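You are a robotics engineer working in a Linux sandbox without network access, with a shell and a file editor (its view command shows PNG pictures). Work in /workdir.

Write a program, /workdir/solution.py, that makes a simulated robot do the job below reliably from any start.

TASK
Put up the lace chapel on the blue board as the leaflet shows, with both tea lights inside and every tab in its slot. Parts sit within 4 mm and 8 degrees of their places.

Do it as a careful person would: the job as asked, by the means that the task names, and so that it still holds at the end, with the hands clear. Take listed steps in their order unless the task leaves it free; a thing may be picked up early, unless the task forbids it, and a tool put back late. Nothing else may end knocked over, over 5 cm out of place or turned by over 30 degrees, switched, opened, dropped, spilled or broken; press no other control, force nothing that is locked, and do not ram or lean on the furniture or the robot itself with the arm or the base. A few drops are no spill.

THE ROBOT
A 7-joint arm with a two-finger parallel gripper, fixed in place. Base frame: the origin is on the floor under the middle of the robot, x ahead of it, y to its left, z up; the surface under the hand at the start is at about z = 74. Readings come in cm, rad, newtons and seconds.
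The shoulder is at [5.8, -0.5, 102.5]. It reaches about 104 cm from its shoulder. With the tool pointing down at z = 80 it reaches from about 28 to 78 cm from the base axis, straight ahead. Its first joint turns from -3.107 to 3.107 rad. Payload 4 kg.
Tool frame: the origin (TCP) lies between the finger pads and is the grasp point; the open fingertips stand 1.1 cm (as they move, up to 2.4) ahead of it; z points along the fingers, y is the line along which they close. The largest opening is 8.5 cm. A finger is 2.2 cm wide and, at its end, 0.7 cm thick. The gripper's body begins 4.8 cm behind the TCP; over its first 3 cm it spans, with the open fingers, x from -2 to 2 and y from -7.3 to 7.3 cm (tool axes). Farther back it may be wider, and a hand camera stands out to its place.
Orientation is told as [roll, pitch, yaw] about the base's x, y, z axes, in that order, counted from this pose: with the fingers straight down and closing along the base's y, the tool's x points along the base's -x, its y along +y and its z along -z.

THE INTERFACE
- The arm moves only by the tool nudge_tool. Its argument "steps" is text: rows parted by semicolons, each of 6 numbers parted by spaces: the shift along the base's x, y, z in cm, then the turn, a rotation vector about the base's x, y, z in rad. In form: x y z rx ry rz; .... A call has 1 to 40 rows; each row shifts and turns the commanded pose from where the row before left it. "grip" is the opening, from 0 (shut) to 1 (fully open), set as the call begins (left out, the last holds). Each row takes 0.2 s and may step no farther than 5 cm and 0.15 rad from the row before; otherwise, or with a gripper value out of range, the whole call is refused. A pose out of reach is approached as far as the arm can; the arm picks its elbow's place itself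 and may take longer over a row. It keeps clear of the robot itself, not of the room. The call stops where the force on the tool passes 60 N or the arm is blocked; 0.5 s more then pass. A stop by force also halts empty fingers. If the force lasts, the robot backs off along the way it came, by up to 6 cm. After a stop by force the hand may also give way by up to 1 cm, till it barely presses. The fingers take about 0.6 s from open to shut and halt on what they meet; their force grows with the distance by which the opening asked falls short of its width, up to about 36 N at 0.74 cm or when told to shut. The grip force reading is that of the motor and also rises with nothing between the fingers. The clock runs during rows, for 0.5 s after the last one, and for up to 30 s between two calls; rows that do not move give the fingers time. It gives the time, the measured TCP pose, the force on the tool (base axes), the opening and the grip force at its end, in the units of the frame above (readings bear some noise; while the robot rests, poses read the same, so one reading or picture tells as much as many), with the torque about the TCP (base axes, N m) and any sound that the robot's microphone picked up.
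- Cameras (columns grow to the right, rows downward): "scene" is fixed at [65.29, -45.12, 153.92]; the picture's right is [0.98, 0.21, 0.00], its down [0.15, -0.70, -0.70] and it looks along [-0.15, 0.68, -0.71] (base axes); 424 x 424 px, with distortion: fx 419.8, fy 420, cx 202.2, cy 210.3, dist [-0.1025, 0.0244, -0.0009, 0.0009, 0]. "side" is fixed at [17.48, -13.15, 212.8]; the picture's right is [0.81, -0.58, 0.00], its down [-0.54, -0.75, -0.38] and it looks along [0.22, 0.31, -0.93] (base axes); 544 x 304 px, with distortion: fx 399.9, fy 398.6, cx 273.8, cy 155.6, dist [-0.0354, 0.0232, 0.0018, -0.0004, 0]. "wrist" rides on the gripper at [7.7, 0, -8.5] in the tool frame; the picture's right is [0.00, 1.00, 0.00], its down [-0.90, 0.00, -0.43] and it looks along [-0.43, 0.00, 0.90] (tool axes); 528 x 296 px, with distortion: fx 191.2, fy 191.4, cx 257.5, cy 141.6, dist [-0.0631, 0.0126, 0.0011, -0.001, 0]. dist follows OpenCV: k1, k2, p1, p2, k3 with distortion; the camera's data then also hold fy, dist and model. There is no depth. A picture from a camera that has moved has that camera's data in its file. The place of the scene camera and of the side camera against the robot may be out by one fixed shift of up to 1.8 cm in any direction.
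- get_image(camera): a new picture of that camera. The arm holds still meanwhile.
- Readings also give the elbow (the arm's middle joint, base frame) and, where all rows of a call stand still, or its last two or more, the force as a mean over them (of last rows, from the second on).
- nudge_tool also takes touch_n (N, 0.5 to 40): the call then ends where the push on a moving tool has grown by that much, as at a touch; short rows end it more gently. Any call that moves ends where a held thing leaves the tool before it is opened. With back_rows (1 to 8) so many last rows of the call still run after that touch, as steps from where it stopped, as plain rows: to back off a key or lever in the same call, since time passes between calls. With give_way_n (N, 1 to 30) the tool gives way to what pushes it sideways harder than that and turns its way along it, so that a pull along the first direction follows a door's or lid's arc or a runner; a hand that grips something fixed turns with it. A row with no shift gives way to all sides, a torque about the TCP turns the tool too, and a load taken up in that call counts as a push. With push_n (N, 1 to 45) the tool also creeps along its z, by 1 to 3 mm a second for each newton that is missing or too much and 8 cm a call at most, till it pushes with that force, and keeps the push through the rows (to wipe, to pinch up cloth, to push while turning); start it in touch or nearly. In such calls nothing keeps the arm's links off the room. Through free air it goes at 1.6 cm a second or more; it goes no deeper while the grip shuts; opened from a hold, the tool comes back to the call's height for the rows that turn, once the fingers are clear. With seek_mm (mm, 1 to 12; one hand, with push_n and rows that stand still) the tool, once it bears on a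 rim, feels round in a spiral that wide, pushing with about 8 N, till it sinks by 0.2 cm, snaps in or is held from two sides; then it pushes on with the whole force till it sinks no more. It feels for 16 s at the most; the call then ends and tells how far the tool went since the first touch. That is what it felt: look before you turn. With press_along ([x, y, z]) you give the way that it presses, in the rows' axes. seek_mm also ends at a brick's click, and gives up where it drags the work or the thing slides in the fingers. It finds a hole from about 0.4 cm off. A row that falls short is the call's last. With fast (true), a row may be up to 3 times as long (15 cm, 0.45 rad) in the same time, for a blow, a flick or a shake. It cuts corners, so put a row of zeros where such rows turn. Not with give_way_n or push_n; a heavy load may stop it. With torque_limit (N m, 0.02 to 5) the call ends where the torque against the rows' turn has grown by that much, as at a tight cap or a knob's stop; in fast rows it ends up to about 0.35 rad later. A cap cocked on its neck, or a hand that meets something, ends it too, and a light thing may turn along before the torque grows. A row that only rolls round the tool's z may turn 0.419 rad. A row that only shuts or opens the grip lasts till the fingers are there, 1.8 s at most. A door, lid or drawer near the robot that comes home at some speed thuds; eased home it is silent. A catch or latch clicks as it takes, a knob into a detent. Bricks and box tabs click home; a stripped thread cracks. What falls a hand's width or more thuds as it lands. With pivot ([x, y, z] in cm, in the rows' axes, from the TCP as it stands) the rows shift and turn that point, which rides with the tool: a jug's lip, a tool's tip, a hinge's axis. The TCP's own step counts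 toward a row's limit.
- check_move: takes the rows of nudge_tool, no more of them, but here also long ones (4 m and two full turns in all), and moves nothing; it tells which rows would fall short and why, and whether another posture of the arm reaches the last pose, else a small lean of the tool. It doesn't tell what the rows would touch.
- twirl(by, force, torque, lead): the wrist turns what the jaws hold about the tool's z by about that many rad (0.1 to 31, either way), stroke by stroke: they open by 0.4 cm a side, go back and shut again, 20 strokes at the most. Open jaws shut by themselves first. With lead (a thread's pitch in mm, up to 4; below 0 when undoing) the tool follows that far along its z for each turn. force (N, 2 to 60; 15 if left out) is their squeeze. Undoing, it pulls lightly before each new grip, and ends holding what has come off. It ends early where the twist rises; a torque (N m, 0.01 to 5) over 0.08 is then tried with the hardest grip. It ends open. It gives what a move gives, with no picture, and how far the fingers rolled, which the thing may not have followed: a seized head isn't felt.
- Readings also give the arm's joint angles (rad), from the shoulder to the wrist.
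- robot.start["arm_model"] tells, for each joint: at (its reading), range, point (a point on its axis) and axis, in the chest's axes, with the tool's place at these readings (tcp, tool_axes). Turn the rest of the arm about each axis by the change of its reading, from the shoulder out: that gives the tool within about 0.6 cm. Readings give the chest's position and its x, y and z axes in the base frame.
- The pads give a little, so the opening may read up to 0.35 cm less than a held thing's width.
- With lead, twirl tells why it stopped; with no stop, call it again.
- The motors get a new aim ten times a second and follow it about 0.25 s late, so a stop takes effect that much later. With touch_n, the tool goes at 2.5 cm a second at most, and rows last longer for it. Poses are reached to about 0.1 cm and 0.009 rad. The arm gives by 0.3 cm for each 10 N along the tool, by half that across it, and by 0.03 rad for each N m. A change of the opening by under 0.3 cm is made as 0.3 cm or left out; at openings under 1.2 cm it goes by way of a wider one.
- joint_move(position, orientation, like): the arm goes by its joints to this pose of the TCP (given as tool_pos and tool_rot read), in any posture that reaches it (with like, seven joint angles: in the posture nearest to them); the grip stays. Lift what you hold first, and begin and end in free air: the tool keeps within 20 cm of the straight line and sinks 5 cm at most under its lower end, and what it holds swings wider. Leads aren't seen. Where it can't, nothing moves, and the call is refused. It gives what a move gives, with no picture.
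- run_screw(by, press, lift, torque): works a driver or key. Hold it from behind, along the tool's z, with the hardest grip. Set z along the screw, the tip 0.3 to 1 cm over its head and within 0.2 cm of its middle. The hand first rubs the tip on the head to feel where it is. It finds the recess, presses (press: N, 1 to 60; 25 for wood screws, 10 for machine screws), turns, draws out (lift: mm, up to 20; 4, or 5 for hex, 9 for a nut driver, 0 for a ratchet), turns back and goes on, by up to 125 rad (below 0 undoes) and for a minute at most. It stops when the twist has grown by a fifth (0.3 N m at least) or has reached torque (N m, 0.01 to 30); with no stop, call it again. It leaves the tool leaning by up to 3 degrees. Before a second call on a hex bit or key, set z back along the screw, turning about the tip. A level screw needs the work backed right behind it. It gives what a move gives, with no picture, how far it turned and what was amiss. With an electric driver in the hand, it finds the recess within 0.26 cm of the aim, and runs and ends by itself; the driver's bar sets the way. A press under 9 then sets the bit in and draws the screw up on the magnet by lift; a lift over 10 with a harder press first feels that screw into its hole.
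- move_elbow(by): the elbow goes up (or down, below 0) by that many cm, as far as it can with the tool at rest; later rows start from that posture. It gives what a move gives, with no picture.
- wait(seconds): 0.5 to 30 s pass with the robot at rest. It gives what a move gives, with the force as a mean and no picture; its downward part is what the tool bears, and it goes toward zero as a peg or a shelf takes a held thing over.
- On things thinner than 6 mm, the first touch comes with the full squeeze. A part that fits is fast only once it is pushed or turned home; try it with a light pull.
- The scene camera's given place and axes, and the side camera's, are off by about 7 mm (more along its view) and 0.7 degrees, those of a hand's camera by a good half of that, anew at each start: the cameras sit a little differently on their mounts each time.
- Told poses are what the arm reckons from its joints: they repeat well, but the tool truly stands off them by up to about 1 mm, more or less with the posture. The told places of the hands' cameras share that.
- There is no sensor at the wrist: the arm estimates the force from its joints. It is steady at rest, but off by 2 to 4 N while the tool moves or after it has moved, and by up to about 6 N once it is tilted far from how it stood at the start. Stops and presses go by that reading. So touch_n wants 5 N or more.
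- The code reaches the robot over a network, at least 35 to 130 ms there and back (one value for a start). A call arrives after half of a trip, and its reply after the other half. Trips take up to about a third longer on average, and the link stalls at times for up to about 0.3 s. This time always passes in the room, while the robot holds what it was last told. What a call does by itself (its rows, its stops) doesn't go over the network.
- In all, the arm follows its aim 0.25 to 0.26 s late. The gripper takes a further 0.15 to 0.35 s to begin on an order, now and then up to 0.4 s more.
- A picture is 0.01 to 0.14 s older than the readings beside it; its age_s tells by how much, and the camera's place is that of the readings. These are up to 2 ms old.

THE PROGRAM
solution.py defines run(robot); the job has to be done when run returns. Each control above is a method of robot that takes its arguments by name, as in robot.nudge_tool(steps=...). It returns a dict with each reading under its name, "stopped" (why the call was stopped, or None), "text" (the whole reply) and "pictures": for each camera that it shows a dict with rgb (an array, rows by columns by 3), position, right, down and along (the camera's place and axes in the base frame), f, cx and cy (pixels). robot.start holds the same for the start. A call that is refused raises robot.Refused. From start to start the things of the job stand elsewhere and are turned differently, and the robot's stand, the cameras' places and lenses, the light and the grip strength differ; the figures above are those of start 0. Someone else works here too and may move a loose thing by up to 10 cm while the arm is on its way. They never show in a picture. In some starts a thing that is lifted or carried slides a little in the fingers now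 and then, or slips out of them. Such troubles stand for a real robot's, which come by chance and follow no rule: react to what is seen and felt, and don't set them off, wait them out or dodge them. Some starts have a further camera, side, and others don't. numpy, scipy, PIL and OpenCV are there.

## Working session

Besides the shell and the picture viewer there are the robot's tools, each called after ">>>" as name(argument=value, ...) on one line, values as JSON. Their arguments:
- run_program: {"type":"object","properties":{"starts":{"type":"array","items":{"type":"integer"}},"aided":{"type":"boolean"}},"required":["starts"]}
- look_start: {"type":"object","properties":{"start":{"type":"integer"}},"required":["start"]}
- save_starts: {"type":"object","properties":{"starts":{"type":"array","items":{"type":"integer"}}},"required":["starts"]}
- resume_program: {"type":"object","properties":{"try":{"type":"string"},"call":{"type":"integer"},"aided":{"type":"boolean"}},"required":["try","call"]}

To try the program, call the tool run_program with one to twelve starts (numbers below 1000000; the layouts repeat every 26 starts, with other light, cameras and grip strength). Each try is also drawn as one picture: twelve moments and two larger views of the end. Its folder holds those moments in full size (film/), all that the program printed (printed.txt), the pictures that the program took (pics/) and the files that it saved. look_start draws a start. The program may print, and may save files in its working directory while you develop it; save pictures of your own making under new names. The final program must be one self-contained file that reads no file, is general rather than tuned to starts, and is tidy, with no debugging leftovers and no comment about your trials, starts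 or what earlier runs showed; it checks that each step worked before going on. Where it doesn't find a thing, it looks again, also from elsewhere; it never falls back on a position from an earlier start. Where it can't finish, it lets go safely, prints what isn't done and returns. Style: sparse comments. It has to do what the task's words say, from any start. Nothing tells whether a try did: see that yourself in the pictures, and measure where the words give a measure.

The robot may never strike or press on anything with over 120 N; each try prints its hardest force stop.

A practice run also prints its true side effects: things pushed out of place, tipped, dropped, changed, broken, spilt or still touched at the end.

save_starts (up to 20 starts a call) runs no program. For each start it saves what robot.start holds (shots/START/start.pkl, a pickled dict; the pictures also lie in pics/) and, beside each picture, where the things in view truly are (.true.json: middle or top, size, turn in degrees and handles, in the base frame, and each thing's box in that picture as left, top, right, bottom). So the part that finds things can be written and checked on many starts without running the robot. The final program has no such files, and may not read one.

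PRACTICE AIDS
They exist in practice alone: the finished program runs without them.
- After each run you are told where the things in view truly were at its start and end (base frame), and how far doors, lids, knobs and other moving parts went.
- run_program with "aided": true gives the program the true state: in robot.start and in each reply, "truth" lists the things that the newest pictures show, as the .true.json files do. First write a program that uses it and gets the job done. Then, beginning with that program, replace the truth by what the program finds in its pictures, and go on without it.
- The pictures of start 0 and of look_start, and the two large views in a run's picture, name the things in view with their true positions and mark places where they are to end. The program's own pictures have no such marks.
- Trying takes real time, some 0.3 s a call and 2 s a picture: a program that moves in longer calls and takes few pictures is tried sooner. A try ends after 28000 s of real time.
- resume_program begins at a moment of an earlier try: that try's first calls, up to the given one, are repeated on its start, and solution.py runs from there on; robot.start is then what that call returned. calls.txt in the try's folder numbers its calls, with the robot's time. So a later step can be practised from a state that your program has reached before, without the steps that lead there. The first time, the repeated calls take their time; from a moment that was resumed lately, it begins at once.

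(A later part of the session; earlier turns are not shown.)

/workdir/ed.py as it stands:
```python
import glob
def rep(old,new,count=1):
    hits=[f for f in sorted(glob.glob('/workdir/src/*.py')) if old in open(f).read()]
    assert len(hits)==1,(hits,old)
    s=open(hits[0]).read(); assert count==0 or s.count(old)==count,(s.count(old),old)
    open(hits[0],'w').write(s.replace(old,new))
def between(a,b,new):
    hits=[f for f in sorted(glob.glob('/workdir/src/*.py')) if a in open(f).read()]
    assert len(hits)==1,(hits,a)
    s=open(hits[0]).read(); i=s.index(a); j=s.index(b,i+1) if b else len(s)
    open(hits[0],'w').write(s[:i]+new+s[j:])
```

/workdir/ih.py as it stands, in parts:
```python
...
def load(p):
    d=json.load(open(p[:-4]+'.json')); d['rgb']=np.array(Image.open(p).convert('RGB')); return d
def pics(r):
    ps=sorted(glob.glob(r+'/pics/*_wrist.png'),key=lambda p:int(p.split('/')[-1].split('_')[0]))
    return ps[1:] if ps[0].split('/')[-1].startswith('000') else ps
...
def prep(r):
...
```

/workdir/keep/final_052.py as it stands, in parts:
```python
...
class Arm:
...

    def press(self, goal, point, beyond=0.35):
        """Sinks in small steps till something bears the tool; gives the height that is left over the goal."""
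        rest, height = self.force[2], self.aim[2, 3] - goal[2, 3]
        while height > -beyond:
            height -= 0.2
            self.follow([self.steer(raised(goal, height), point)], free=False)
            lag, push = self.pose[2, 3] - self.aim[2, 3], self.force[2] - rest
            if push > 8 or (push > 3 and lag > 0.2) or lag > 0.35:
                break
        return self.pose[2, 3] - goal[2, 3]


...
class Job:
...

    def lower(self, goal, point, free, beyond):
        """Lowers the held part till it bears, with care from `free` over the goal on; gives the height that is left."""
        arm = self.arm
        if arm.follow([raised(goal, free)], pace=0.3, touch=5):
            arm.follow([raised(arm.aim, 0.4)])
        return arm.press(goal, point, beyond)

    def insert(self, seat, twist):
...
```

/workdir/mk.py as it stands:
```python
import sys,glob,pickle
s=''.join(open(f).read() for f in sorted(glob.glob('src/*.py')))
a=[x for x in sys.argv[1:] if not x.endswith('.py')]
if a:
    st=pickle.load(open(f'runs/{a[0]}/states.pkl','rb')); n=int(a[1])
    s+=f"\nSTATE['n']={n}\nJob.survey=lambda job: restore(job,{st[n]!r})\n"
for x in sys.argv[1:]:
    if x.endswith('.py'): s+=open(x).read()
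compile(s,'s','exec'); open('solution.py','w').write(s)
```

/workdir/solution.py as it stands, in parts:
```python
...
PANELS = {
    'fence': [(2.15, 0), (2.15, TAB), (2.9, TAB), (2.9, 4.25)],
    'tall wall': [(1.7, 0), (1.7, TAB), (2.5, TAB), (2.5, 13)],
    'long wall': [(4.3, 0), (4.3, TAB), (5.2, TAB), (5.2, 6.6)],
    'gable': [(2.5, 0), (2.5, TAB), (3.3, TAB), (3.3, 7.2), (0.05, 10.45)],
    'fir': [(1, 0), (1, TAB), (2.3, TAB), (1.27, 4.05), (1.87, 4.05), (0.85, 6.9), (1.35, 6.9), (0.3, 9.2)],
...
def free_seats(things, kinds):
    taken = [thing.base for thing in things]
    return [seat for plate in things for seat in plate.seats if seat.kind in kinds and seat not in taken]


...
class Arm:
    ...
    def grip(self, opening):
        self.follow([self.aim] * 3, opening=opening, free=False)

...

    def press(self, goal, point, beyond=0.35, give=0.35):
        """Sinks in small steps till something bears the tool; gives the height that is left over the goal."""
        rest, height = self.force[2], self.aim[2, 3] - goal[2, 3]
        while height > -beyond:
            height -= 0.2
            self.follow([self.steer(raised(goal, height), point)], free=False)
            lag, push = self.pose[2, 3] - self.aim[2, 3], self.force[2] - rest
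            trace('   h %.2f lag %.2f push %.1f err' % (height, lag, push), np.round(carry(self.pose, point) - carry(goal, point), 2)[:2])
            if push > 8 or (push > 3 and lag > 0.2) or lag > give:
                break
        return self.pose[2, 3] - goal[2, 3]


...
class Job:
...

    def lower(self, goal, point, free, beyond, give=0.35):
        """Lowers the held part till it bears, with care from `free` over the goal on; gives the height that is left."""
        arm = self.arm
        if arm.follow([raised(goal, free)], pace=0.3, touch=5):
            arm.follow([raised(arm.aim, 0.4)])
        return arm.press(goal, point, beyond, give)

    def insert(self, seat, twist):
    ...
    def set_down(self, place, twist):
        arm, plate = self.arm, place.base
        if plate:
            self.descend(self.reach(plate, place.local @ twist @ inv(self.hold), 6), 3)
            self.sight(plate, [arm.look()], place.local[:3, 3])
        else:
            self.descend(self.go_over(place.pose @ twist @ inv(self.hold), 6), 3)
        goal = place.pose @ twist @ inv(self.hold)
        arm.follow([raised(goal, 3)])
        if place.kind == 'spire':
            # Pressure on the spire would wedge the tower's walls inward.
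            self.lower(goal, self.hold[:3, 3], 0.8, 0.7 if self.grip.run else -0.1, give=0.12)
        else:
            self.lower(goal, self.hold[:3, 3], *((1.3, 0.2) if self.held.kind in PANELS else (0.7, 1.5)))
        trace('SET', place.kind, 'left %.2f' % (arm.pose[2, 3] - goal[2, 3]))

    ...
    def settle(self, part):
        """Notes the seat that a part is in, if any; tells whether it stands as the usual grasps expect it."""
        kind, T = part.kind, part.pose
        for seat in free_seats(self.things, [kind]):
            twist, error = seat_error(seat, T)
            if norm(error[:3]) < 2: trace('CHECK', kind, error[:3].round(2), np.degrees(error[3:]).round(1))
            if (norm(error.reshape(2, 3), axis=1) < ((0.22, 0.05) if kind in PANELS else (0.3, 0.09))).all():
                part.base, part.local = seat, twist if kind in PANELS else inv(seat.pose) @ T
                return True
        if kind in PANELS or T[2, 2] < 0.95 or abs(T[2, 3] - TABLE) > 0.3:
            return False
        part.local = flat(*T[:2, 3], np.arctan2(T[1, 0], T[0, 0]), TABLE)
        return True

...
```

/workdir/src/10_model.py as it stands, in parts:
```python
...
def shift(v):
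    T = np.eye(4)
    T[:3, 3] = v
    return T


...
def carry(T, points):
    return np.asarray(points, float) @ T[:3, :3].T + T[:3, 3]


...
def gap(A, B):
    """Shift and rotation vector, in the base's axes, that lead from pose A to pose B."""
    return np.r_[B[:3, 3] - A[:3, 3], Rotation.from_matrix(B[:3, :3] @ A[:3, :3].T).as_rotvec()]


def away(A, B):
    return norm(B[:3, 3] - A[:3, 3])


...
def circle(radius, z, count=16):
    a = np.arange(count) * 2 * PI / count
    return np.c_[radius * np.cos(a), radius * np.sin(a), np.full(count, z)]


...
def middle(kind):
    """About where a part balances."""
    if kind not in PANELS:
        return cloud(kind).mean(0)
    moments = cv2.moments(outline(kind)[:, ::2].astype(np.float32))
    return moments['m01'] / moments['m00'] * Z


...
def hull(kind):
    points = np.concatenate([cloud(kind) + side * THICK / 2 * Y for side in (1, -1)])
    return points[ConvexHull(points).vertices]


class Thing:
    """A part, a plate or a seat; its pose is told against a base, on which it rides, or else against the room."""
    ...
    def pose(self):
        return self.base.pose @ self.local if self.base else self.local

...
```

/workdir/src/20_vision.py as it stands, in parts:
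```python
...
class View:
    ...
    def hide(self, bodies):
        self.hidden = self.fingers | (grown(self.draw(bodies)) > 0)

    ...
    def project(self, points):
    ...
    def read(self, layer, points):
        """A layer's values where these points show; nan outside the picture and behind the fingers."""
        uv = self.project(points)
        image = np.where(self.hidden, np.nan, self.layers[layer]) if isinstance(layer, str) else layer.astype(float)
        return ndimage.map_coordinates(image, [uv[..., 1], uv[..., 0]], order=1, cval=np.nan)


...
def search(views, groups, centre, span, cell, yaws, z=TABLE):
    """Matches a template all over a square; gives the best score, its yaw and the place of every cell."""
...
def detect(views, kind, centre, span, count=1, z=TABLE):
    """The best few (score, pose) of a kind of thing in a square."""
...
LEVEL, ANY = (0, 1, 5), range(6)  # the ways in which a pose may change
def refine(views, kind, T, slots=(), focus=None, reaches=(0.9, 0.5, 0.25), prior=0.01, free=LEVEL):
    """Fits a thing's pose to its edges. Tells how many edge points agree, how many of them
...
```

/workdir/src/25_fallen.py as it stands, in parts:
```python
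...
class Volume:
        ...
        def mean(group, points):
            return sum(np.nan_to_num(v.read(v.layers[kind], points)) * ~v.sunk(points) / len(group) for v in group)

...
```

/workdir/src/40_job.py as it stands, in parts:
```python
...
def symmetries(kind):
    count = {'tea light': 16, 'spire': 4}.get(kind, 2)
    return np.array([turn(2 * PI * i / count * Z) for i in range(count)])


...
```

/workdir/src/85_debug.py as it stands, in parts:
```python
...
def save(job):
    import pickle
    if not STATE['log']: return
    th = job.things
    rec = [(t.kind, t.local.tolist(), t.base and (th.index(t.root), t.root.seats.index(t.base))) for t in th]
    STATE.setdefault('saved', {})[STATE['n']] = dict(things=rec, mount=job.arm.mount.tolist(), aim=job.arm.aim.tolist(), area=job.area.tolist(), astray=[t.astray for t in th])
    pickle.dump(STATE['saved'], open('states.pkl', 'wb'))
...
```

>>> run_program(starts=[581,582,583,584,585,586,589,590], aided=true)

```text
start 581: the program ran to its end; ended at 1241 s after 805 calls; force stops 0; side effects: none; picture: runs/054_start581/film.png
truly, at the start (base frame, cm): blue slotted board middle [43.4, -23.8, 75.1], turned 176.0 degrees; lace fence middle [38.0, -6.7, 76.8], turned -83.0 degrees; lace fence middle [41.8, -6.2, 76.8], turned -83.0 degrees; lace fence middle [45.6, -5.8, 76.8], turned -83.0 degrees; lace fence middle [49.3, -5.3, 76.8], turned -83.0 degrees; tall lace wall middle [53.2, -4.9, 81.1], turned -83.0 degrees; tall lace wall middle [57.0, -4.4, 81.1], turned -83.0 degrees; tall lace wall middle [60.8, -4.0, 81.1], turned -83.0 degrees; tall lace wall middle [64.6, -3.5, 81.1], turned -83.0 degrees; lace fir middle [33.8, -51.5, 79.2], turned -102.0 degrees; lace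 fir middle [37.5, -52.2, 79.2], turned -102.0 degrees; lace fir middle [41.2, -53.0, 79.2], turned -102.0 degrees; long lace wall middle [45.0, -53.8, 77.9], turned -102.0 degrees; long lace wall middle [48.7, -54.6, 77.9], turned -102.0 degrees; lace gable middle [52.4, -55.3, 79.9], turned -102.0 degrees; lace gable middle [56.1, -56.1, 79.9], turned -102.0 degrees
truly, at the end (base frame, cm): blue slotted board middle [43.4, -23.8, 75.1], turned 176.0 degrees; lace fence middle [38.0, -6.7, 76.8], turned -83.0 degrees; lace fence middle [41.7, -6.2, 76.8], turned -83.0 degrees; lace fence middle [45.5, -5.8, 76.8], turned -83.0 degrees; lace fence middle [49.3, -5.3, 76.8], turned -83.0 degrees; tall lace wall middle [47.3, -26.9, 81.1], turned -94.0 degrees; tall lace wall middle [50.1, -24.4, 81.2], turned -4.0 degrees; tall lace wall middle [52.7, -27.3, 81.1], turned -94.0 degrees; tall lace wall middle [49.8, -29.7, 81.1], turned -4.0 degrees; lace fir middle [33.8, -51.5, 79.2], turned -102.0 degrees; lace fir middle [37.5, -52.2, 79.2], turned -102.0 degrees; lace fir middle [41.2, -53.0, 79.2], turned -102.0 degrees; long lace wall middle [45.0, -53.8, 77.9], turned -102.0 degrees; long lace wall middle [48.7, -54.6, 77.9], turned -102.0 degrees; lace gable middle [52.4, -55.3, 79.9], turned -102.0 degrees; lace gable middle [56.1, -56.1, 79.9], turned -102.0 degrees
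Not in place: 2 x tea light, 2 x long wall, 2 x gable, 1 x roof, 4 x fence, 3 x fir

start 582: the program ran to its end; ended at 813 s after 622 calls; force stops 0; side effects: none; picture: runs/054_start582/film.png
truly, at the start (base frame, cm): blue slotted board middle [46.4, -27.4, 75.1], turned -156.0 degrees; lace fence middle [30.1, -7.2, 76.8], turned -88.0 degrees; lace fence middle [33.9, -7.1, 76.8], turned -88.0 degrees; lace fence middle [37.7, -6.9, 76.8], turned -88.0 degrees; lace fence middle [41.5, -6.8, 76.8], turned -88.0 degrees; tall lace wall middle [45.5, -6.6, 81.1], turned -88.0 degrees; tall lace wall middle [49.3, -6.4, 81.1], turned -88.0 degrees; tall lace wall middle [53.1, -6.3, 81.1], turned -88.0 degrees; tall lace wall middle [56.9, -6.1, 81.1], turned -88.0 degrees; lace fir middle [39.1, -58.4, 79.2], turned -86.0 degrees; lace fir middle [42.9, -58.2, 79.2], turned -86.0 degrees; lace fir middle [46.7, -57.9, 79.2], turned -86.0 degrees; long lace wall middle [50.5, -57.6, 77.9], turned -86.0 degrees; long lace wall middle [54.3, -57.4, 77.9], turned -86.0 degrees; lace gable middle [58.1, -57.1, 79.9], turned -86.0 degrees; lace gable middle [61.9, -56.8, 79.9], turned -86.0 degrees
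truly, at the end (base frame, cm): blue slotted board middle [46.4, -27.3, 75.1], turned -156.0 degrees; lace fence middle [30.0, -7.2, 76.8], turned -88.0 degrees; lace fence middle [33.8, -7.1, 76.8], turned -88.0 degrees; lace fence middle [37.6, -6.9, 76.8], turned -88.0 degrees; lace fence middle [41.4, -6.8, 76.8], turned -88.0 degrees; tall lace wall middle [51.3, -28.2, 81.1], turned -66.0 degrees; tall lace wall middle [52.6, -24.7, 81.1], turned 23.0 degrees; tall lace wall middle [54.7, -29.7, 81.1], turned 24.0 degrees; tall lace wall middle [56.2, -26.1, 81.1], turned -67.0 degrees; lace fir middle [39.1, -58.4, 79.2], turned -86.0 degrees; lace fir middle [42.9, -58.2, 79.2], turned -86.0 degrees; lace fir middle [46.7, -57.9, 79.2], turned -86.0 degrees; long lace wall middle [50.5, -57.6, 77.9], turned -86.0 degrees; long lace wall middle [54.3, -57.4, 77.9], turned -86.0 degrees; lace gable middle [58.1, -57.1, 79.9], turned -86.0 degrees; lace gable middle [61.9, -56.8, 79.9], turned -86.0 degrees
Not in place: 2 x tea light, 2 x long wall, 2 x gable, 1 x roof, 4 x fence, 3 x fir

start 583: the program ran to its end; ended at 1004 s after 719 calls; force stops 0; side effects: none; picture: runs/054_start583/film.png
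truly, at the start (base frame, cm): blue slotted board middle [63.2, 21.0, 75.1], turned 52.0 degrees; lace fence middle [37.4, 27.6, 76.8], turned -53.0 degrees; lace fence middle [40.4, 29.9, 76.8], turned -53.0 degrees; lace fence middle [43.5, 32.1, 76.8], turned -53.0 degrees; lace fence middle [46.5, 34.4, 76.8], turned -53.0 degrees; tall lace wall middle [49.7, 36.8, 81.1], turned -53.0 degrees; tall lace wall middle [52.7, 39.0, 81.1], turned -53.0 degrees; tall lace wall middle [55.8, 41.3, 81.1], turned -53.0 degrees; tall lace wall middle [58.8, 43.6, 81.1], turned -53.0 degrees; lace fir middle [66.1, -3.1, 79.2], turned -47.0 degrees; lace fir middle [68.9, -0.5, 79.2], turned -47.0 degrees; lace fir middle [71.7, 2.1, 79.2], turned -47.0 degrees; long lace wall middle [74.5, 4.7, 77.9], turned -47.0 degrees; long lace wall middle [77.3, 7.3, 77.9], turned -47.0 degrees; lace gable middle [80.1, 9.8, 79.9], turned -47.0 degrees; lace gable middle [82.8, 12.4, 79.9], turned -47.0 degrees
truly, at the end (base frame, cm): blue slotted board middle [63.2, 21.0, 75.1], turned 52.0 degrees; lace fence middle [37.2, 27.5, 76.8], turned -54.0 degrees; lace fence middle [40.3, 29.8, 76.8], turned -54.0 degrees; lace fence middle [43.3, 32.0, 76.8], turned -54.0 degrees; lace fence middle [46.4, 34.3, 76.8], turned -54.0 degrees; tall lace wall middle [58.4, 19.5, 81.1], turned 142.0 degrees; tall lace wall middle [58.9, 15.6, 81.1], turned -127.0 degrees; tall lace wall middle [54.6, 18.9, 81.1], turned -128.0 degrees; tall lace wall middle [55.1, 15.2, 81.1], turned 143.0 degrees; lace fir middle [66.1, -3.1, 79.2], turned -47.0 degrees; lace fir middle [68.9, -0.5, 79.2], turned -47.0 degrees; lace fir middle [71.7, 2.1, 79.2], turned -47.0 degrees; long lace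 wall middle [74.5, 4.7, 77.9], turned -47.0 degrees; long lace wall middle [77.3, 7.3, 77.9], turned -47.0 degrees; lace gable middle [80.1, 9.8, 79.9], turned -47.0 degrees; lace gable middle [82.8, 12.4, 79.9], turned -47.0 degrees
Not in place: 2 x tea light, 2 x long wall, 2 x gable, 1 x roof, 4 x fence, 3 x fir

start 584: the program ran to its end; ended at 1181 s after 748 calls; force stops 0; side effects: none; picture: runs/054_start584/film.png
truly, at the start (base frame, cm): blue slotted board middle [57.8, 20.2, 75.1], turned -47.0 degrees; lace fence middle [32.1, 27.1, 76.8], turned -47.0 degrees; lace fence middle [34.9, 29.7, 76.8], turned -47.0 degrees; lace fence middle [37.7, 32.3, 76.8], turned -47.0 degrees; lace fence middle [40.4, 34.9, 76.8], turned -47.0 degrees; tall lace wall middle [43.3, 37.6, 81.1], turned -47.0 degrees; tall lace wall middle [46.1, 40.2, 81.1], turned -47.0 degrees; tall lace wall middle [48.9, 42.8, 81.1], turned -47.0 degrees; tall lace wall middle [51.6, 45.4, 81.1], turned -47.0 degrees; lace fir middle [64.1, -11.3, 79.2], turned -50.0 degrees; lace fir middle [67.0, -8.9, 79.2], turned -50.0 degrees; lace fir middle [69.9, -6.5, 79.2], turned -50.0 degrees; long lace wall middle [72.8, -4.0, 77.9], turned -50.0 degrees; long lace wall middle [75.7, -1.6, 77.9], turned -50.0 degrees; lace gable middle [78.7, 0.8, 79.9], turned -50.0 degrees; lace gable middle [81.6, 3.3, 79.9], turned -50.0 degrees
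truly, at the end (base frame, cm): blue slotted board middle [57.7, 20.2, 75.1], turned -47.0 degrees; lace fence middle [32.0, 26.9, 76.8], turned -47.0 degrees; lace fence middle [34.7, 29.5, 76.8], turned -47.0 degrees; lace fence middle [37.5, 32.1, 76.8], turned -47.0 degrees; lace fence middle [40.3, 34.7, 76.8], turned -47.0 degrees; tall lace wall middle [57.0, 25.2, 81.1], turned -137.0 degrees; tall lace wall middle [53.3, 29.0, 81.1], turned -137.0 degrees; tall lace wall middle [53.2, 25.2, 81.1], turned 133.0 degrees; tall lace wall middle [57.2, 28.9, 81.1], turned 133.0 degrees; lace fir middle [64.1, -11.3, 79.2], turned -50.0 degrees; lace fir middle [67.0, -8.9, 79.2], turned -50.0 degrees; lace fir middle [69.9, -6.5, 79.2], turned -50.0 degrees; long lace wall middle [72.8, -4.0, 77.9], turned -50.0 degrees; long lace wall middle [75.7, -1.6, 77.9], turned -50.0 degrees; lace gable middle [78.7, 0.8, 79.9], turned -50.0 degrees; lace gable middle [81.6, 3.3, 79.9], turned -50.0 degrees
Not in place: 2 x tea light, 2 x long wall, 2 x gable, 1 x roof, 4 x fence, 3 x fir

start 585: the program ran to its end; ended at 1168 s after 786 calls; force stops 0; side effects: none; picture: runs/054_start585/film.png
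truly, at the start (base frame, cm): blue slotted board middle [46.3, -10.4, 75.1], turned -172.0 degrees; lace fence middle [35.5, 9.2, 76.8], turned -91.0 degrees; lace fence middle [39.3, 9.1, 76.8], turned -91.0 degrees; lace fence middle [43.1, 9.0, 76.8], turned -91.0 degrees; lace fence middle [46.9, 9.0, 76.8], turned -91.0 degrees; tall lace wall middle [50.8, 8.9, 81.1], turned -91.0 degrees; tall lace wall middle [54.6, 8.8, 81.1], turned -91.0 degrees; tall lace wall middle [58.4, 8.7, 81.1], turned -91.0 degrees; tall lace wall middle [62.2, 8.6, 81.1], turned -91.0 degrees; lace fir middle [35.2, -29.8, 79.2], turned -92.0 degrees; lace fir middle [39.0, -30.0, 79.2], turned -92.0 degrees; lace fir middle [42.8, -30.1, 79.2], turned -92.0 degrees; long lace wall middle [46.6, -30.2, 77.9], turned -92.0 degrees; long lace wall middle [50.4, -30.4, 77.9], turned -92.0 degrees; lace gable middle [54.1, -30.5, 79.9], turned -92.0 degrees; lace gable middle [57.9, -30.6, 79.9], turned -92.0 degrees
truly, at the end (base frame, cm): blue slotted board middle [46.3, -10.4, 75.1], turned -172.0 degrees; lace fence middle [35.4, 9.2, 76.8], turned -91.0 degrees; lace fence middle [39.2, 9.1, 76.8], turned -91.0 degrees; lace fence middle [43.0, 9.0, 76.8], turned -91.0 degrees; lace fence middle [46.8, 8.9, 76.8], turned -91.0 degrees; tall lace wall middle [50.8, -12.5, 81.1], turned 98.0 degrees; tall lace wall middle [53.0, -9.4, 81.1], turned -171.0 degrees; tall lace wall middle [56.0, -11.7, 81.1], turned 98.0 degrees; tall lace wall middle [53.8, -14.8, 81.1], turned -171.0 degrees; lace fir middle [35.2, -29.8, 79.2], turned -92.0 degrees; lace fir middle [39.0, -30.0, 79.2], turned -92.0 degrees; lace fir middle [42.8, -30.1, 79.2], turned -92.0 degrees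; long lace wall middle [46.6, -30.2, 77.9], turned -92.0 degrees; long lace wall middle [50.4, -30.4, 77.9], turned -92.0 degrees; lace gable middle [54.1, -30.5, 79.9], turned -92.0 degrees; lace gable middle [57.9, -30.6, 79.9], turned -92.0 degrees
Not in place: 2 x tea light, 2 x long wall, 2 x gable, 1 x roof, 4 x fence, 3 x fir

start 586: the program ran to its end; ended at 1002 s after 719 calls; force stops 0; side effects: none; picture: runs/054_start586/film.png
truly, at the start (base frame, cm): blue slotted board middle [47.7, -35.3, 75.1], turned 5.0 degrees; lace fence middle [32.9, -6.8, 76.8], turned -116.0 degrees; lace fence middle [36.3, -8.5, 76.8], turned -116.0 degrees; lace fence middle [39.7, -10.1, 76.8], turned -116.0 degrees; lace fence middle [43.2, -11.7, 76.8], turned -116.0 degrees; tall lace wall middle [46.7, -13.4, 81.1], turned -116.0 degrees; tall lace wall middle [50.1, -15.1, 81.1], turned -116.0 degrees; tall lace wall middle [53.6, -16.7, 81.1], turned -116.0 degrees; tall lace wall middle [57.0, -18.4, 81.1], turned -116.0 degrees; lace fir middle [37.5, -53.8, 79.2], turned -96.0 degrees; lace fir middle [41.3, -54.2, 79.2], turned -96.0 degrees; lace fir middle [45.0, -54.6, 79.2], turned -96.0 degrees; long lace wall middle [48.8, -55.0, 77.9], turned -96.0 degrees; long lace wall middle [52.6, -55.4, 77.9], turned -96.0 degrees; lace gable middle [56.4, -55.8, 79.9], turned -96.0 degrees; lace gable middle [60.2, -56.2, 79.9], turned -96.0 degrees
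truly, at the end (base frame, cm): blue slotted board middle [47.7, -35.3, 75.1], turned 5.0 degrees; lace fence middle [32.8, -6.8, 76.8], turned -116.0 degrees; lace fence middle [36.2, -8.4, 76.8], turned -116.0 degrees; lace fence middle [39.7, -10.1, 76.8], turned -116.0 degrees; lace fence middle [43.1, -11.7, 76.8], turned -116.0 degrees; tall lace wall middle [43.2, -32.8, 81.1], turned 95.0 degrees; tall lace wall middle [40.8, -35.8, 81.1], turned -175.0 degrees; tall lace wall middle [38.0, -33.3, 81.1], turned 95.0 degrees; tall lace wall middle [40.4, -30.4, 81.1], turned -175.0 degrees; lace fir middle [37.5, -53.8, 79.2], turned -96.0 degrees; lace fir middle [41.3, -54.2, 79.2], turned -96.0 degrees; lace fir middle [45.0, -54.6, 79.2], turned -96.0 degrees; long lace wall middle [48.8, -55.0, 77.9], turned -96.0 degrees; long lace wall middle [52.6, -55.4, 77.9], turned -96.0 degrees; lace gable middle [56.4, -55.8, 79.9], turned -96.0 degrees; lace gable middle [60.2, -56.2, 79.9], turned -96.0 degrees
Not in place: 2 x tea light, 2 x long wall, 2 x gable, 1 x roof, 4 x fence, 3 x fir

start 589: the program ran to its end; ended at 1267 s after 836 calls; force stops 0; side effects: none; picture: runs/054_start589/film.png
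truly, at the start (base frame, cm): blue slotted board middle [52.6, 32.6, 75.1], turned -45.0 degrees; lace fence middle [25.2, 36.6, 76.8], turned -42.0 degrees; lace fence middle [27.7, 39.4, 76.8], turned -42.0 degrees; lace fence middle [30.3, 42.3, 76.8], turned -42.0 degrees; lace fence middle [32.8, 45.1, 76.8], turned -42.0 degrees; tall lace wall middle [35.4, 48.0, 81.1], turned -42.0 degrees; tall lace wall middle [37.9, 50.9, 81.1], turned -42.0 degrees; tall lace wall middle [40.4, 53.7, 81.1], turned -42.0 degrees; tall lace wall middle [43.0, 56.6, 81.1], turned -42.0 degrees; lace fir middle [65.9, 1.7, 79.2], turned -37.0 degrees; lace fir middle [68.2, 4.7, 79.2], turned -37.0 degrees; lace fir middle [70.5, 7.8, 79.2], turned -37.0 degrees; long lace wall middle [72.8, 10.8, 77.9], turned -37.0 degrees; long lace wall middle [75.1, 13.8, 77.9], turned -37.0 degrees; lace gable middle [77.3, 16.9, 79.9], turned -37.0 degrees; lace gable middle [79.6, 19.9, 79.9], turned -37.0 degrees
truly, at the end (base frame, cm): blue slotted board middle [52.6, 32.6, 75.1], turned -45.0 degrees; lace fence middle [25.1, 36.5, 76.8], turned -42.0 degrees; lace fence middle [27.6, 39.3, 76.8], turned -42.0 degrees; lace fence middle [30.2, 42.2, 76.8], turned -42.0 degrees; lace fence middle [32.7, 45.0, 76.8], turned -42.0 degrees; tall lace wall middle [48.0, 41.2, 81.1], turned -135.0 degrees; tall lace wall middle [47.9, 37.4, 81.1], turned 135.0 degrees; tall lace wall middle [51.7, 41.2, 81.1], turned 135.0 degrees; tall lace wall middle [51.7, 37.4, 81.1], turned -135.0 degrees; lace fir middle [65.9, 1.7, 79.2], turned -37.0 degrees; lace fir middle [68.2, 4.7, 79.2], turned -37.0 degrees; lace fir middle [70.5, 7.8, 79.2], turned -37.0 degrees; long lace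 wall middle [72.8, 10.8, 77.9], turned -37.0 degrees; long lace wall middle [75.1, 13.8, 77.9], turned -37.0 degrees; lace gable middle [77.3, 16.9, 79.9], turned -37.0 degrees; lace gable middle [79.6, 19.9, 79.9], turned -37.0 degrees
Not in place: 2 x tea light, 2 x long wall, 2 x gable, 1 x roof, 4 x fence, 3 x fir

start 590: the program ran to its end; ended at 1100 s after 782 calls; force stops 0; side effects: none; picture: runs/054_start590/film.png
truly, at the start (base frame, cm): blue slotted board middle [52.7, 30.1, 75.1], turned -40.0 degrees; lace fence middle [28.8, 39.0, 76.8], turned -44.0 degrees; lace fence middle [31.4, 41.7, 76.8], turned -44.0 degrees; lace fence middle [34.1, 44.4, 76.8], turned -44.0 degrees; lace fence middle [36.7, 47.1, 76.8], turned -44.0 degrees; tall lace wall middle [39.5, 49.9, 81.1], turned -44.0 degrees; tall lace wall middle [42.1, 52.7, 81.1], turned -44.0 degrees; tall lace wall middle [44.8, 55.4, 81.1], turned -44.0 degrees; tall lace wall middle [47.4, 58.1, 81.1], turned -44.0 degrees; lace fir middle [70.1, 3.8, 79.2], turned -37.0 degrees; lace fir middle [72.4, 6.8, 79.2], turned -37.0 degrees; lace fir middle [74.6, 9.9, 79.2], turned -37.0 degrees; long lace wall middle [76.9, 12.9, 77.9], turned -37.0 degrees; long lace wall middle [79.2, 16.0, 77.9], turned -37.0 degrees; lace gable middle [81.5, 19.0, 79.9], turned -37.0 degrees; lace gable middle [83.8, 22.1, 79.9], turned -37.0 degrees
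truly, at the end (base frame, cm): blue slotted board middle [52.7, 30.1, 75.1], turned -40.0 degrees; lace fence middle [28.8, 39.0, 76.8], turned -44.0 degrees; lace fence middle [31.4, 41.7, 76.8], turned -44.0 degrees; lace fence middle [34.1, 44.4, 76.8], turned -44.0 degrees; lace fence middle [36.7, 47.1, 76.8], turned -44.0 degrees; tall lace wall middle [51.3, 34.8, 81.1], turned -129.0 degrees; tall lace wall middle [47.2, 38.4, 81.1], turned -130.0 degrees; tall lace wall middle [51.0, 38.7, 81.1], turned 140.0 degrees; tall lace wall middle [47.6, 34.6, 81.2], turned -40.0 degrees; lace fir middle [70.1, 3.8, 79.2], turned -37.0 degrees; lace fir middle [72.4, 6.8, 79.2], turned -37.0 degrees; lace fir middle [74.6, 9.9, 79.2], turned -37.0 degrees; long lace wall middle [76.9, 12.9, 77.9], turned -37.0 degrees; long lace wall middle [79.2, 16.0, 77.9], turned -37.0 degrees; lace gable middle [81.5, 19.0, 79.9], turned -37.0 degrees; lace gable middle [83.8, 22.1, 79.9], turned -37.0 degrees
Not in place: 2 x tea light, 2 x long wall, 2 x gable, 1 x roof, 4 x fence, 3 x fir
```

```bash
cd /workdir; cat > sr.py <<'E'
import glob,re,sys,numpy as np,collections
S=collections.defaultdict(list)
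for r in sorted(glob.glob('runs/'+sys.argv[1])):
    line=r[-3:]+': '
    for l in open(r+'/log.txt'):
        if 'TROUBLE' in l: line+='!'+l.split('TROUBLE')[1].split('[')[0].strip()[-14:]+' '
        if 'RESCUE' in l: line+='R '
        m=re.search(r'RESULT\s+(\w+) astray (\w+) seen \[(.*?)\] (\S+) true (.*)',l)
        if not m: continue
        seen=np.array(m[3].split(),float); t=[float(x) for x in re.findall(r'-?\d+\.?\d*',m[5])]
        if not t: line+=f'{m[1][0]}(? z{seen[2]:.1f} {m[4]}){"*"*(m[2]=="True")} '; continue
        S[m[1]].append((np.hypot(*t[:2]),t[2],t[3],seen[2],float(m[4]),m[2]=='True'))
        line+=f'{m[1][0]}({t[2]:.1f} {t[3]:.0f}/{float(m[4]):.0f}){"*"*(m[2]=="True")} '
    print(line)
np.set_printoptions(suppress=True)
for k,v in S.items(): v=np.array(v); print(k,len(v),'mean',v.mean(0).round(2),'min',v.min(0).round(2),'max',v.max(0).round(2))
E
python3 sr.py '054_*'; grep RESULT runs/054_start581/log.txt | head -3
```

```text
581: ! left the tool R f(? z-0.3 2.1) n(? z0.0 6.2)* R m(? z-0.1 0.4) o(? z-0.0 1.6) n(? z-0.0 1.6) o(? z-0.0 1.9) t(? z-0.1 1.1) n(? z-0.0 2.4) o(? z-0.0 0.8) n(? z-0.0 1.0) o(? z-0.0 1.1) t(? z0.1 7.4)* R m(? z-0.0 1.8) n(? z-0.0 1.7) h(? z-0.0 1.4) n(? z0.0 2.8) 
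582: f(? z-0.2 0.8) n(? z-0.0 1.0) o(? z-0.1 1.4) n(? z-0.1 1.6) o(? z-0.0 1.4) t(? z-0.0 1.9) n(? z-0.0 1.2) o(? z-0.0 0.9) n(? z0.0 1.1) o(? z-0.0 1.5) t(? z0.1 4.4) n(? z-0.0 1.3) h(? z-0.0 1.4) n(? z-0.0 1.7) 
583: f(? z-0.0 0.8) n(? z-0.1 1.6) o(? z0.0 1.5) n(? z0.0 1.1) o(? z0.0 1.2) t(? z0.3 16.6)* R m(? z0.1 1.4) n(? z0.0 2.6) o(? z0.0 0.9) n(? z0.0 1.1) o(? z0.0 0.5) t(? z0.3 10.3)* R m(? z0.0 0.8) n(? z-0.0 2.4) h(? z-0.0 1.2) n(? z0.0 0.4) 
584: ! left the tool R f(? z-0.0 0.9) n(? z0.0 2.7) o(? z-0.0 2.3) n(? z-0.0 2.0) o(? z-0.1 0.4) t(? z0.1 11.0)* R m(? z-0.0 1.7) n(? z0.0 2.2) o(? z-0.0 2.1) n(? z-0.1 2.4) o(? z0.0 2.0) t(? z-0.1 2.6) n(? z-0.0 2.4) h(? z-0.0 2.5) n(? z-0.0 2.5) 
585: ! left the tool R f(? z0.0 1.2) n(? z-0.0 0.6) o(? z-0.2 0.9) n(? z-0.0 0.7) o(? z-0.0 0.6) t(? z0.1 6.2)* R m(? z-0.0 1.6) n(? z0.0 0.9) o(? z-0.0 1.0) n(? z0.0 1.2) o(? z0.0 1.4) t(? z0.3 16.3)* R m(? z-0.0 0.9) n(? z-0.0 0.9) h(? z0.0 0.7) n(? z-0.0 0.5) 
586: f(? z-0.1 0.7) n(? z-0.0 0.7) o(? z-0.0 0.4) n(? z-0.0 0.5) o(? z-0.1 0.3) t(? z0.0 6.1)* R m(? z-0.1 2.5) n(? z-0.0 0.9) o(? z-0.0 0.7) n(? z-0.0 0.7) o(? z-0.0 1.0) t(? z0.1 9.0)* R m(? z-0.1 1.4) n(? z0.0 3.0) h(? z-0.0 0.5) n(? z-0.0 0.8) 
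589: !pire was moved f(? z-0.3 2.1) n(? z-0.3 1.5)* m(? z-0.2 1.8) o(? z-0.3 0.6)* m(? z-0.3 1.2) n(? z-0.2 1.5) o(? z-0.1 1.1) t(? z-0.1 7.7)* R m(? z-0.1 0.6) n(? z0.1 11.4)* R m(? z-0.0 4.3) o(? z-0.1 0.9) n(? z-0.1 1.1) o(? z-0.1 1.0) t(? z0.1 11.5)* R m(? z-0.1 2.0) n(? z-0.0 0.5) h(? z-0.1 1.5) n(? z-0.1 1.4) 
590: f(? z-0.1 1.8) n(? z-0.1 1.2) o(? z-0.1 2.8) n(? z-0.1 1.6) o(? z-0.1 1.6) t(? z-0.1 13.2)* R m(? z-0.1 1.0) n(? z-0.1 2.6) o(? z-0.1 2.4) n(? z-0.1 1.9) o(? z-0.0 2.4) t(? z0.0 0.0)* R m(? z-0.1 2.2) n(? z-0.1 1.6) h(? z-0.0 1.6) n(? z-0.1 3.1) 
 247  434.1 RESULT first astray False seen [ 0.01 -0.02 -0.27] 2.1 true {}
 280  480.1 RESULT new astray True seen [-0.13  0.1   0.02] 6.2 true {}
 337  579.0 RESULT   mended astray False seen [ 0.05  0.05 -0.05] 0.4 true {}
```

```bash
cd /workdir && python3 - <<'E'
from ed import *
rep("    def press(self, goal, point, beyond=0.35, give=0.35):","    def press(self, goal, point, beyond=0.35):")
rep("or lag > give:","or lag > 0.35:")
rep("    def lower(self, goal, point, free, beyond, give=0.35):","    def lower(self, goal, point, free, beyond):")
rep("        return arm.press(goal, point, beyond, give)\n","        return arm.press(goal, point, beyond)\n")
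rep("""        if place.kind == 'spire':
            # Pressure on the spire would wedge the tower's walls inward.
            self.lower(goal, self.hold[:3, 3], 0.8, 0.7 if self.grip.run else -0.1, give=0.12)
        else:
            self.lower(goal, self.hold[:3, 3], *((1.3, 0.2) if self.held.kind in PANELS else (0.7, 1.5)))
""","        self.lower(goal, self.hold[:3, 3], *((1.3, 0.2) if self.held.kind in PANELS else (0.7, 1.5)))\n")
rep("""        kind, T = part.kind, part.pose
        for seat in free_seats(self.things, [kind]):
""","""        kind, T = part.kind, part.pose
        tolerance = (0.22, 0.05) if kind in PANELS else (0.3, 0.065 if kind == 'spire' else 0.09)
        for seat in free_seats(self.things, [kind]):
""")
rep("< ((0.22, 0.05) if kind in PANELS else (0.3, 0.09))).all():","< tolerance).all():")
E
python3 fin.py && cp solution.py keep/final_055.py && diff keep/final_052.py solution.py
```

```text
unused score in search
unused score in search
1896 lines
52c52
< SEAT_HEIGHT = {'tea light': DECK, 'roof': 6.45, 'spire': 11.8}
---
> SEAT_HEIGHT = {'tea light': DECK, 'roof': 6.45, 'spire': 11.9}
1705a1706,1707
>             if part.kind != 'tea light':
>                 views += self.look_at(carry(part.pose, middle(part.kind)), 5)
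1707c1709
<             sure = self.sight(part, views)
---
>             sure = self.gauge(part, views)
1709a1712,1719
>     def gauge(self, part, views):
>         """Measures a loose part's pose, for roof and spire also the tilt; tells whether the part was seen."""
>         part.base, part.local = None, part.pose
>         seen = self.sight(part, views)
>         if seen and part.kind != 'tea light':
>             part.local = refine(views, part.kind, part.pose, prior=0.1, free=ANY).pose
>         return seen
> 
1712a1723
>         tolerance = (0.22, 0.05) if kind in PANELS else (0.3, 0.065 if kind == 'spire' else 0.09)
1715c1726
<             if (norm(error.reshape(2, 3), axis=1) < ((0.22, 0.05) if kind in PANELS else (0.3, 0.09))).all():
---
>             if (norm(error.reshape(2, 3), axis=1) < tolerance).all():
1852,1854c1863
<                 seen = self.sight(part, views)
<                 part.base, part.local = None, part.pose
<                 part.astray = not (seen and self.settle(part))
---
>                 part.astray = not (self.gauge(part, views) and self.settle(part))
```

```bash
cd /workdir && python3 mk.py && cat rs.py && cat > endq.py <<'E'
"""End poses of roof, spire and tea lights, measured from a try's pictures."""
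from ih import *
def one(r):
    _,o=prep(r); ps=pics(r); mount=o['mount']; import os
    V=[View(load(q),1.3,mount) for q in ps[-7-os.path.exists(r+'/log.txt'):]]
    T=min(detect(V,'board',o['board'][:2,3],14)[0][1]@symmetries('board'),key=lambda U:norm(gap(U,o['board'])[3:])); B=Thing('board',T)
    for _ in range(2):
        for w in V: w.hide([carry(s.pose,hull(s.kind)) for s in B.seats])
        B.local=refine(V,'board',B.pose,reaches=(1.5,.9,.5,.25)).pose
    out=f"{r[-3:]} board moved {away(o['board'],B.pose):.1f}"
    tops=[s for s in B.seats if s.kind in('roof','spire')]
    for s in tops:
        for v in V: v.hide([carry(t.pose,hull(t.kind)) for t in tops if t is not s])
        f=refine(V,s.kind,s.pose,free=ANY); e=gap(s.pose@shift(middle(s.kind)),f.pose@shift(middle(s.kind)))
        out+=f' | {s.kind} {10*norm(e[:3]):.1f}mm (z {10*e[2]:.1f}) {np.degrees(norm(e[3:])):.1f}deg ({f.share:.2f})'
    tiles=[]
    for s in [s for s in B.seats if s.kind=='tea light']:
        best=None
        for q in ps[:22:-1]:
            d=json.load(open(q[:-4]+'.json')); w=np.array(d['position'])-s.pose[:3,3]
            if norm(w[:2])>0.5*w[2]: continue
            v=View(load(q),1.3,mount)
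            if np.nan_to_num(v.read('pale',carry(s.pose,circle(1.25,1.8,8)))).mean()<0.6: continue
            f=refine([v],'tea light',s.pose,reaches=(0.5,0.25))
            if f.count>=24: best=(q,f,v); break
        if best:
            out+=f" | light {10*away(s.pose,best[1].pose):.1f}mm"
            c=np.rint(best[2].project(carry(s.pose,[0,0,1.]))).astype(int)
            tiles.append(cv2.resize(np.pad(best[2].lens['rgb'],((40,40),(40,40),(0,0)))[c[1]:c[1]+80,c[0]:c[0]+80],(160,160),interpolation=cv2.INTER_CUBIC))
        else: out+=' | light ?'; tiles.append(np.zeros((160,160,3),np.uint8))
    return out,np.hstack(tiles)
if __name__=='__main__':
    R=Pool(2).map(one,sorted(glob.glob('runs/'+sys.argv[1])))
    for o,_ in R: print(o)
    T=[t for _,t in R]; T+=[0*T[0]]*(-len(T)%4)
    Image.fromarray(np.vstack([np.hstack(T[i:i+4]) for i in range(0,len(T),4)])).save('v/a.png')
E
```

```text
import sys,glob,re,numpy as np
# compact story of mishaps
for d in sorted(glob.glob('runs/'+sys.argv[1])):
    print('#',d[5:]); out=[]; lo,hi=(int(sys.argv[2]),int(sys.argv[3])) if len(sys.argv)>2 else (0,1e9); odd=False
    def flush():
        global out,odd
        if odd: print(' '.join(out))
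        out=[]; odd=False
    tries=0
    for l in open(d+'/log.txt'):
        try: n=int(l[:4])
        except ValueError: continue
        if not lo<=n<=hi: continue
        s=l[12:].strip(); w=s.split()
        if not w: continue
        if tries and w[0] not in('TRY','h','SLID','sight','!!','others'): out.append('t%d'%tries); odd|=tries>4; tries=0
        if w[0]=='==': flush(); out.append('%d %s:'%(n,s[3:].split(' [')[0]))
        elif w[0]=='FORCED': out.append('F'); odd=True
        elif w[0]=='FOUND':
            k,T=eval(s[s.index('('):]); T=np.array(T); out.append('[%d %s %s %.0f° z%.1f]'%(n,k[:2],w[1],np.degrees(np.arccos(T[2,2].clip(-1,1))),T[2,3]-74)); odd=True
        elif w[0]=='RESCUE':
            a,b=eval(re.search(r'w (\(.*?\)) at',s).group(1)); out.append('R%.0f:%s>%s'%(float(w[2]),'scoop' if b==2.5 else 'face' if b==1.3 else 'pinch%g'%a,'deck' if ' deck ' in s else w[-1]))
        elif w[0]=='gripped' and odd: out.append('g'+w[1])
        elif w[0]=='TRY': tries+=1
        elif w[0]=='TROUBLE' and 'forced' not in s: out.append('!%d %s!'%(n,re.sub(r'stopped in row \d+: |the ','',s[8:].split(' [')[0])[:30])); odd=True
        elif w[0] in('PUSH','GAVE','MOVED','ELSEWHERE'): out.append(w[0]); odd=True
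    flush()
```

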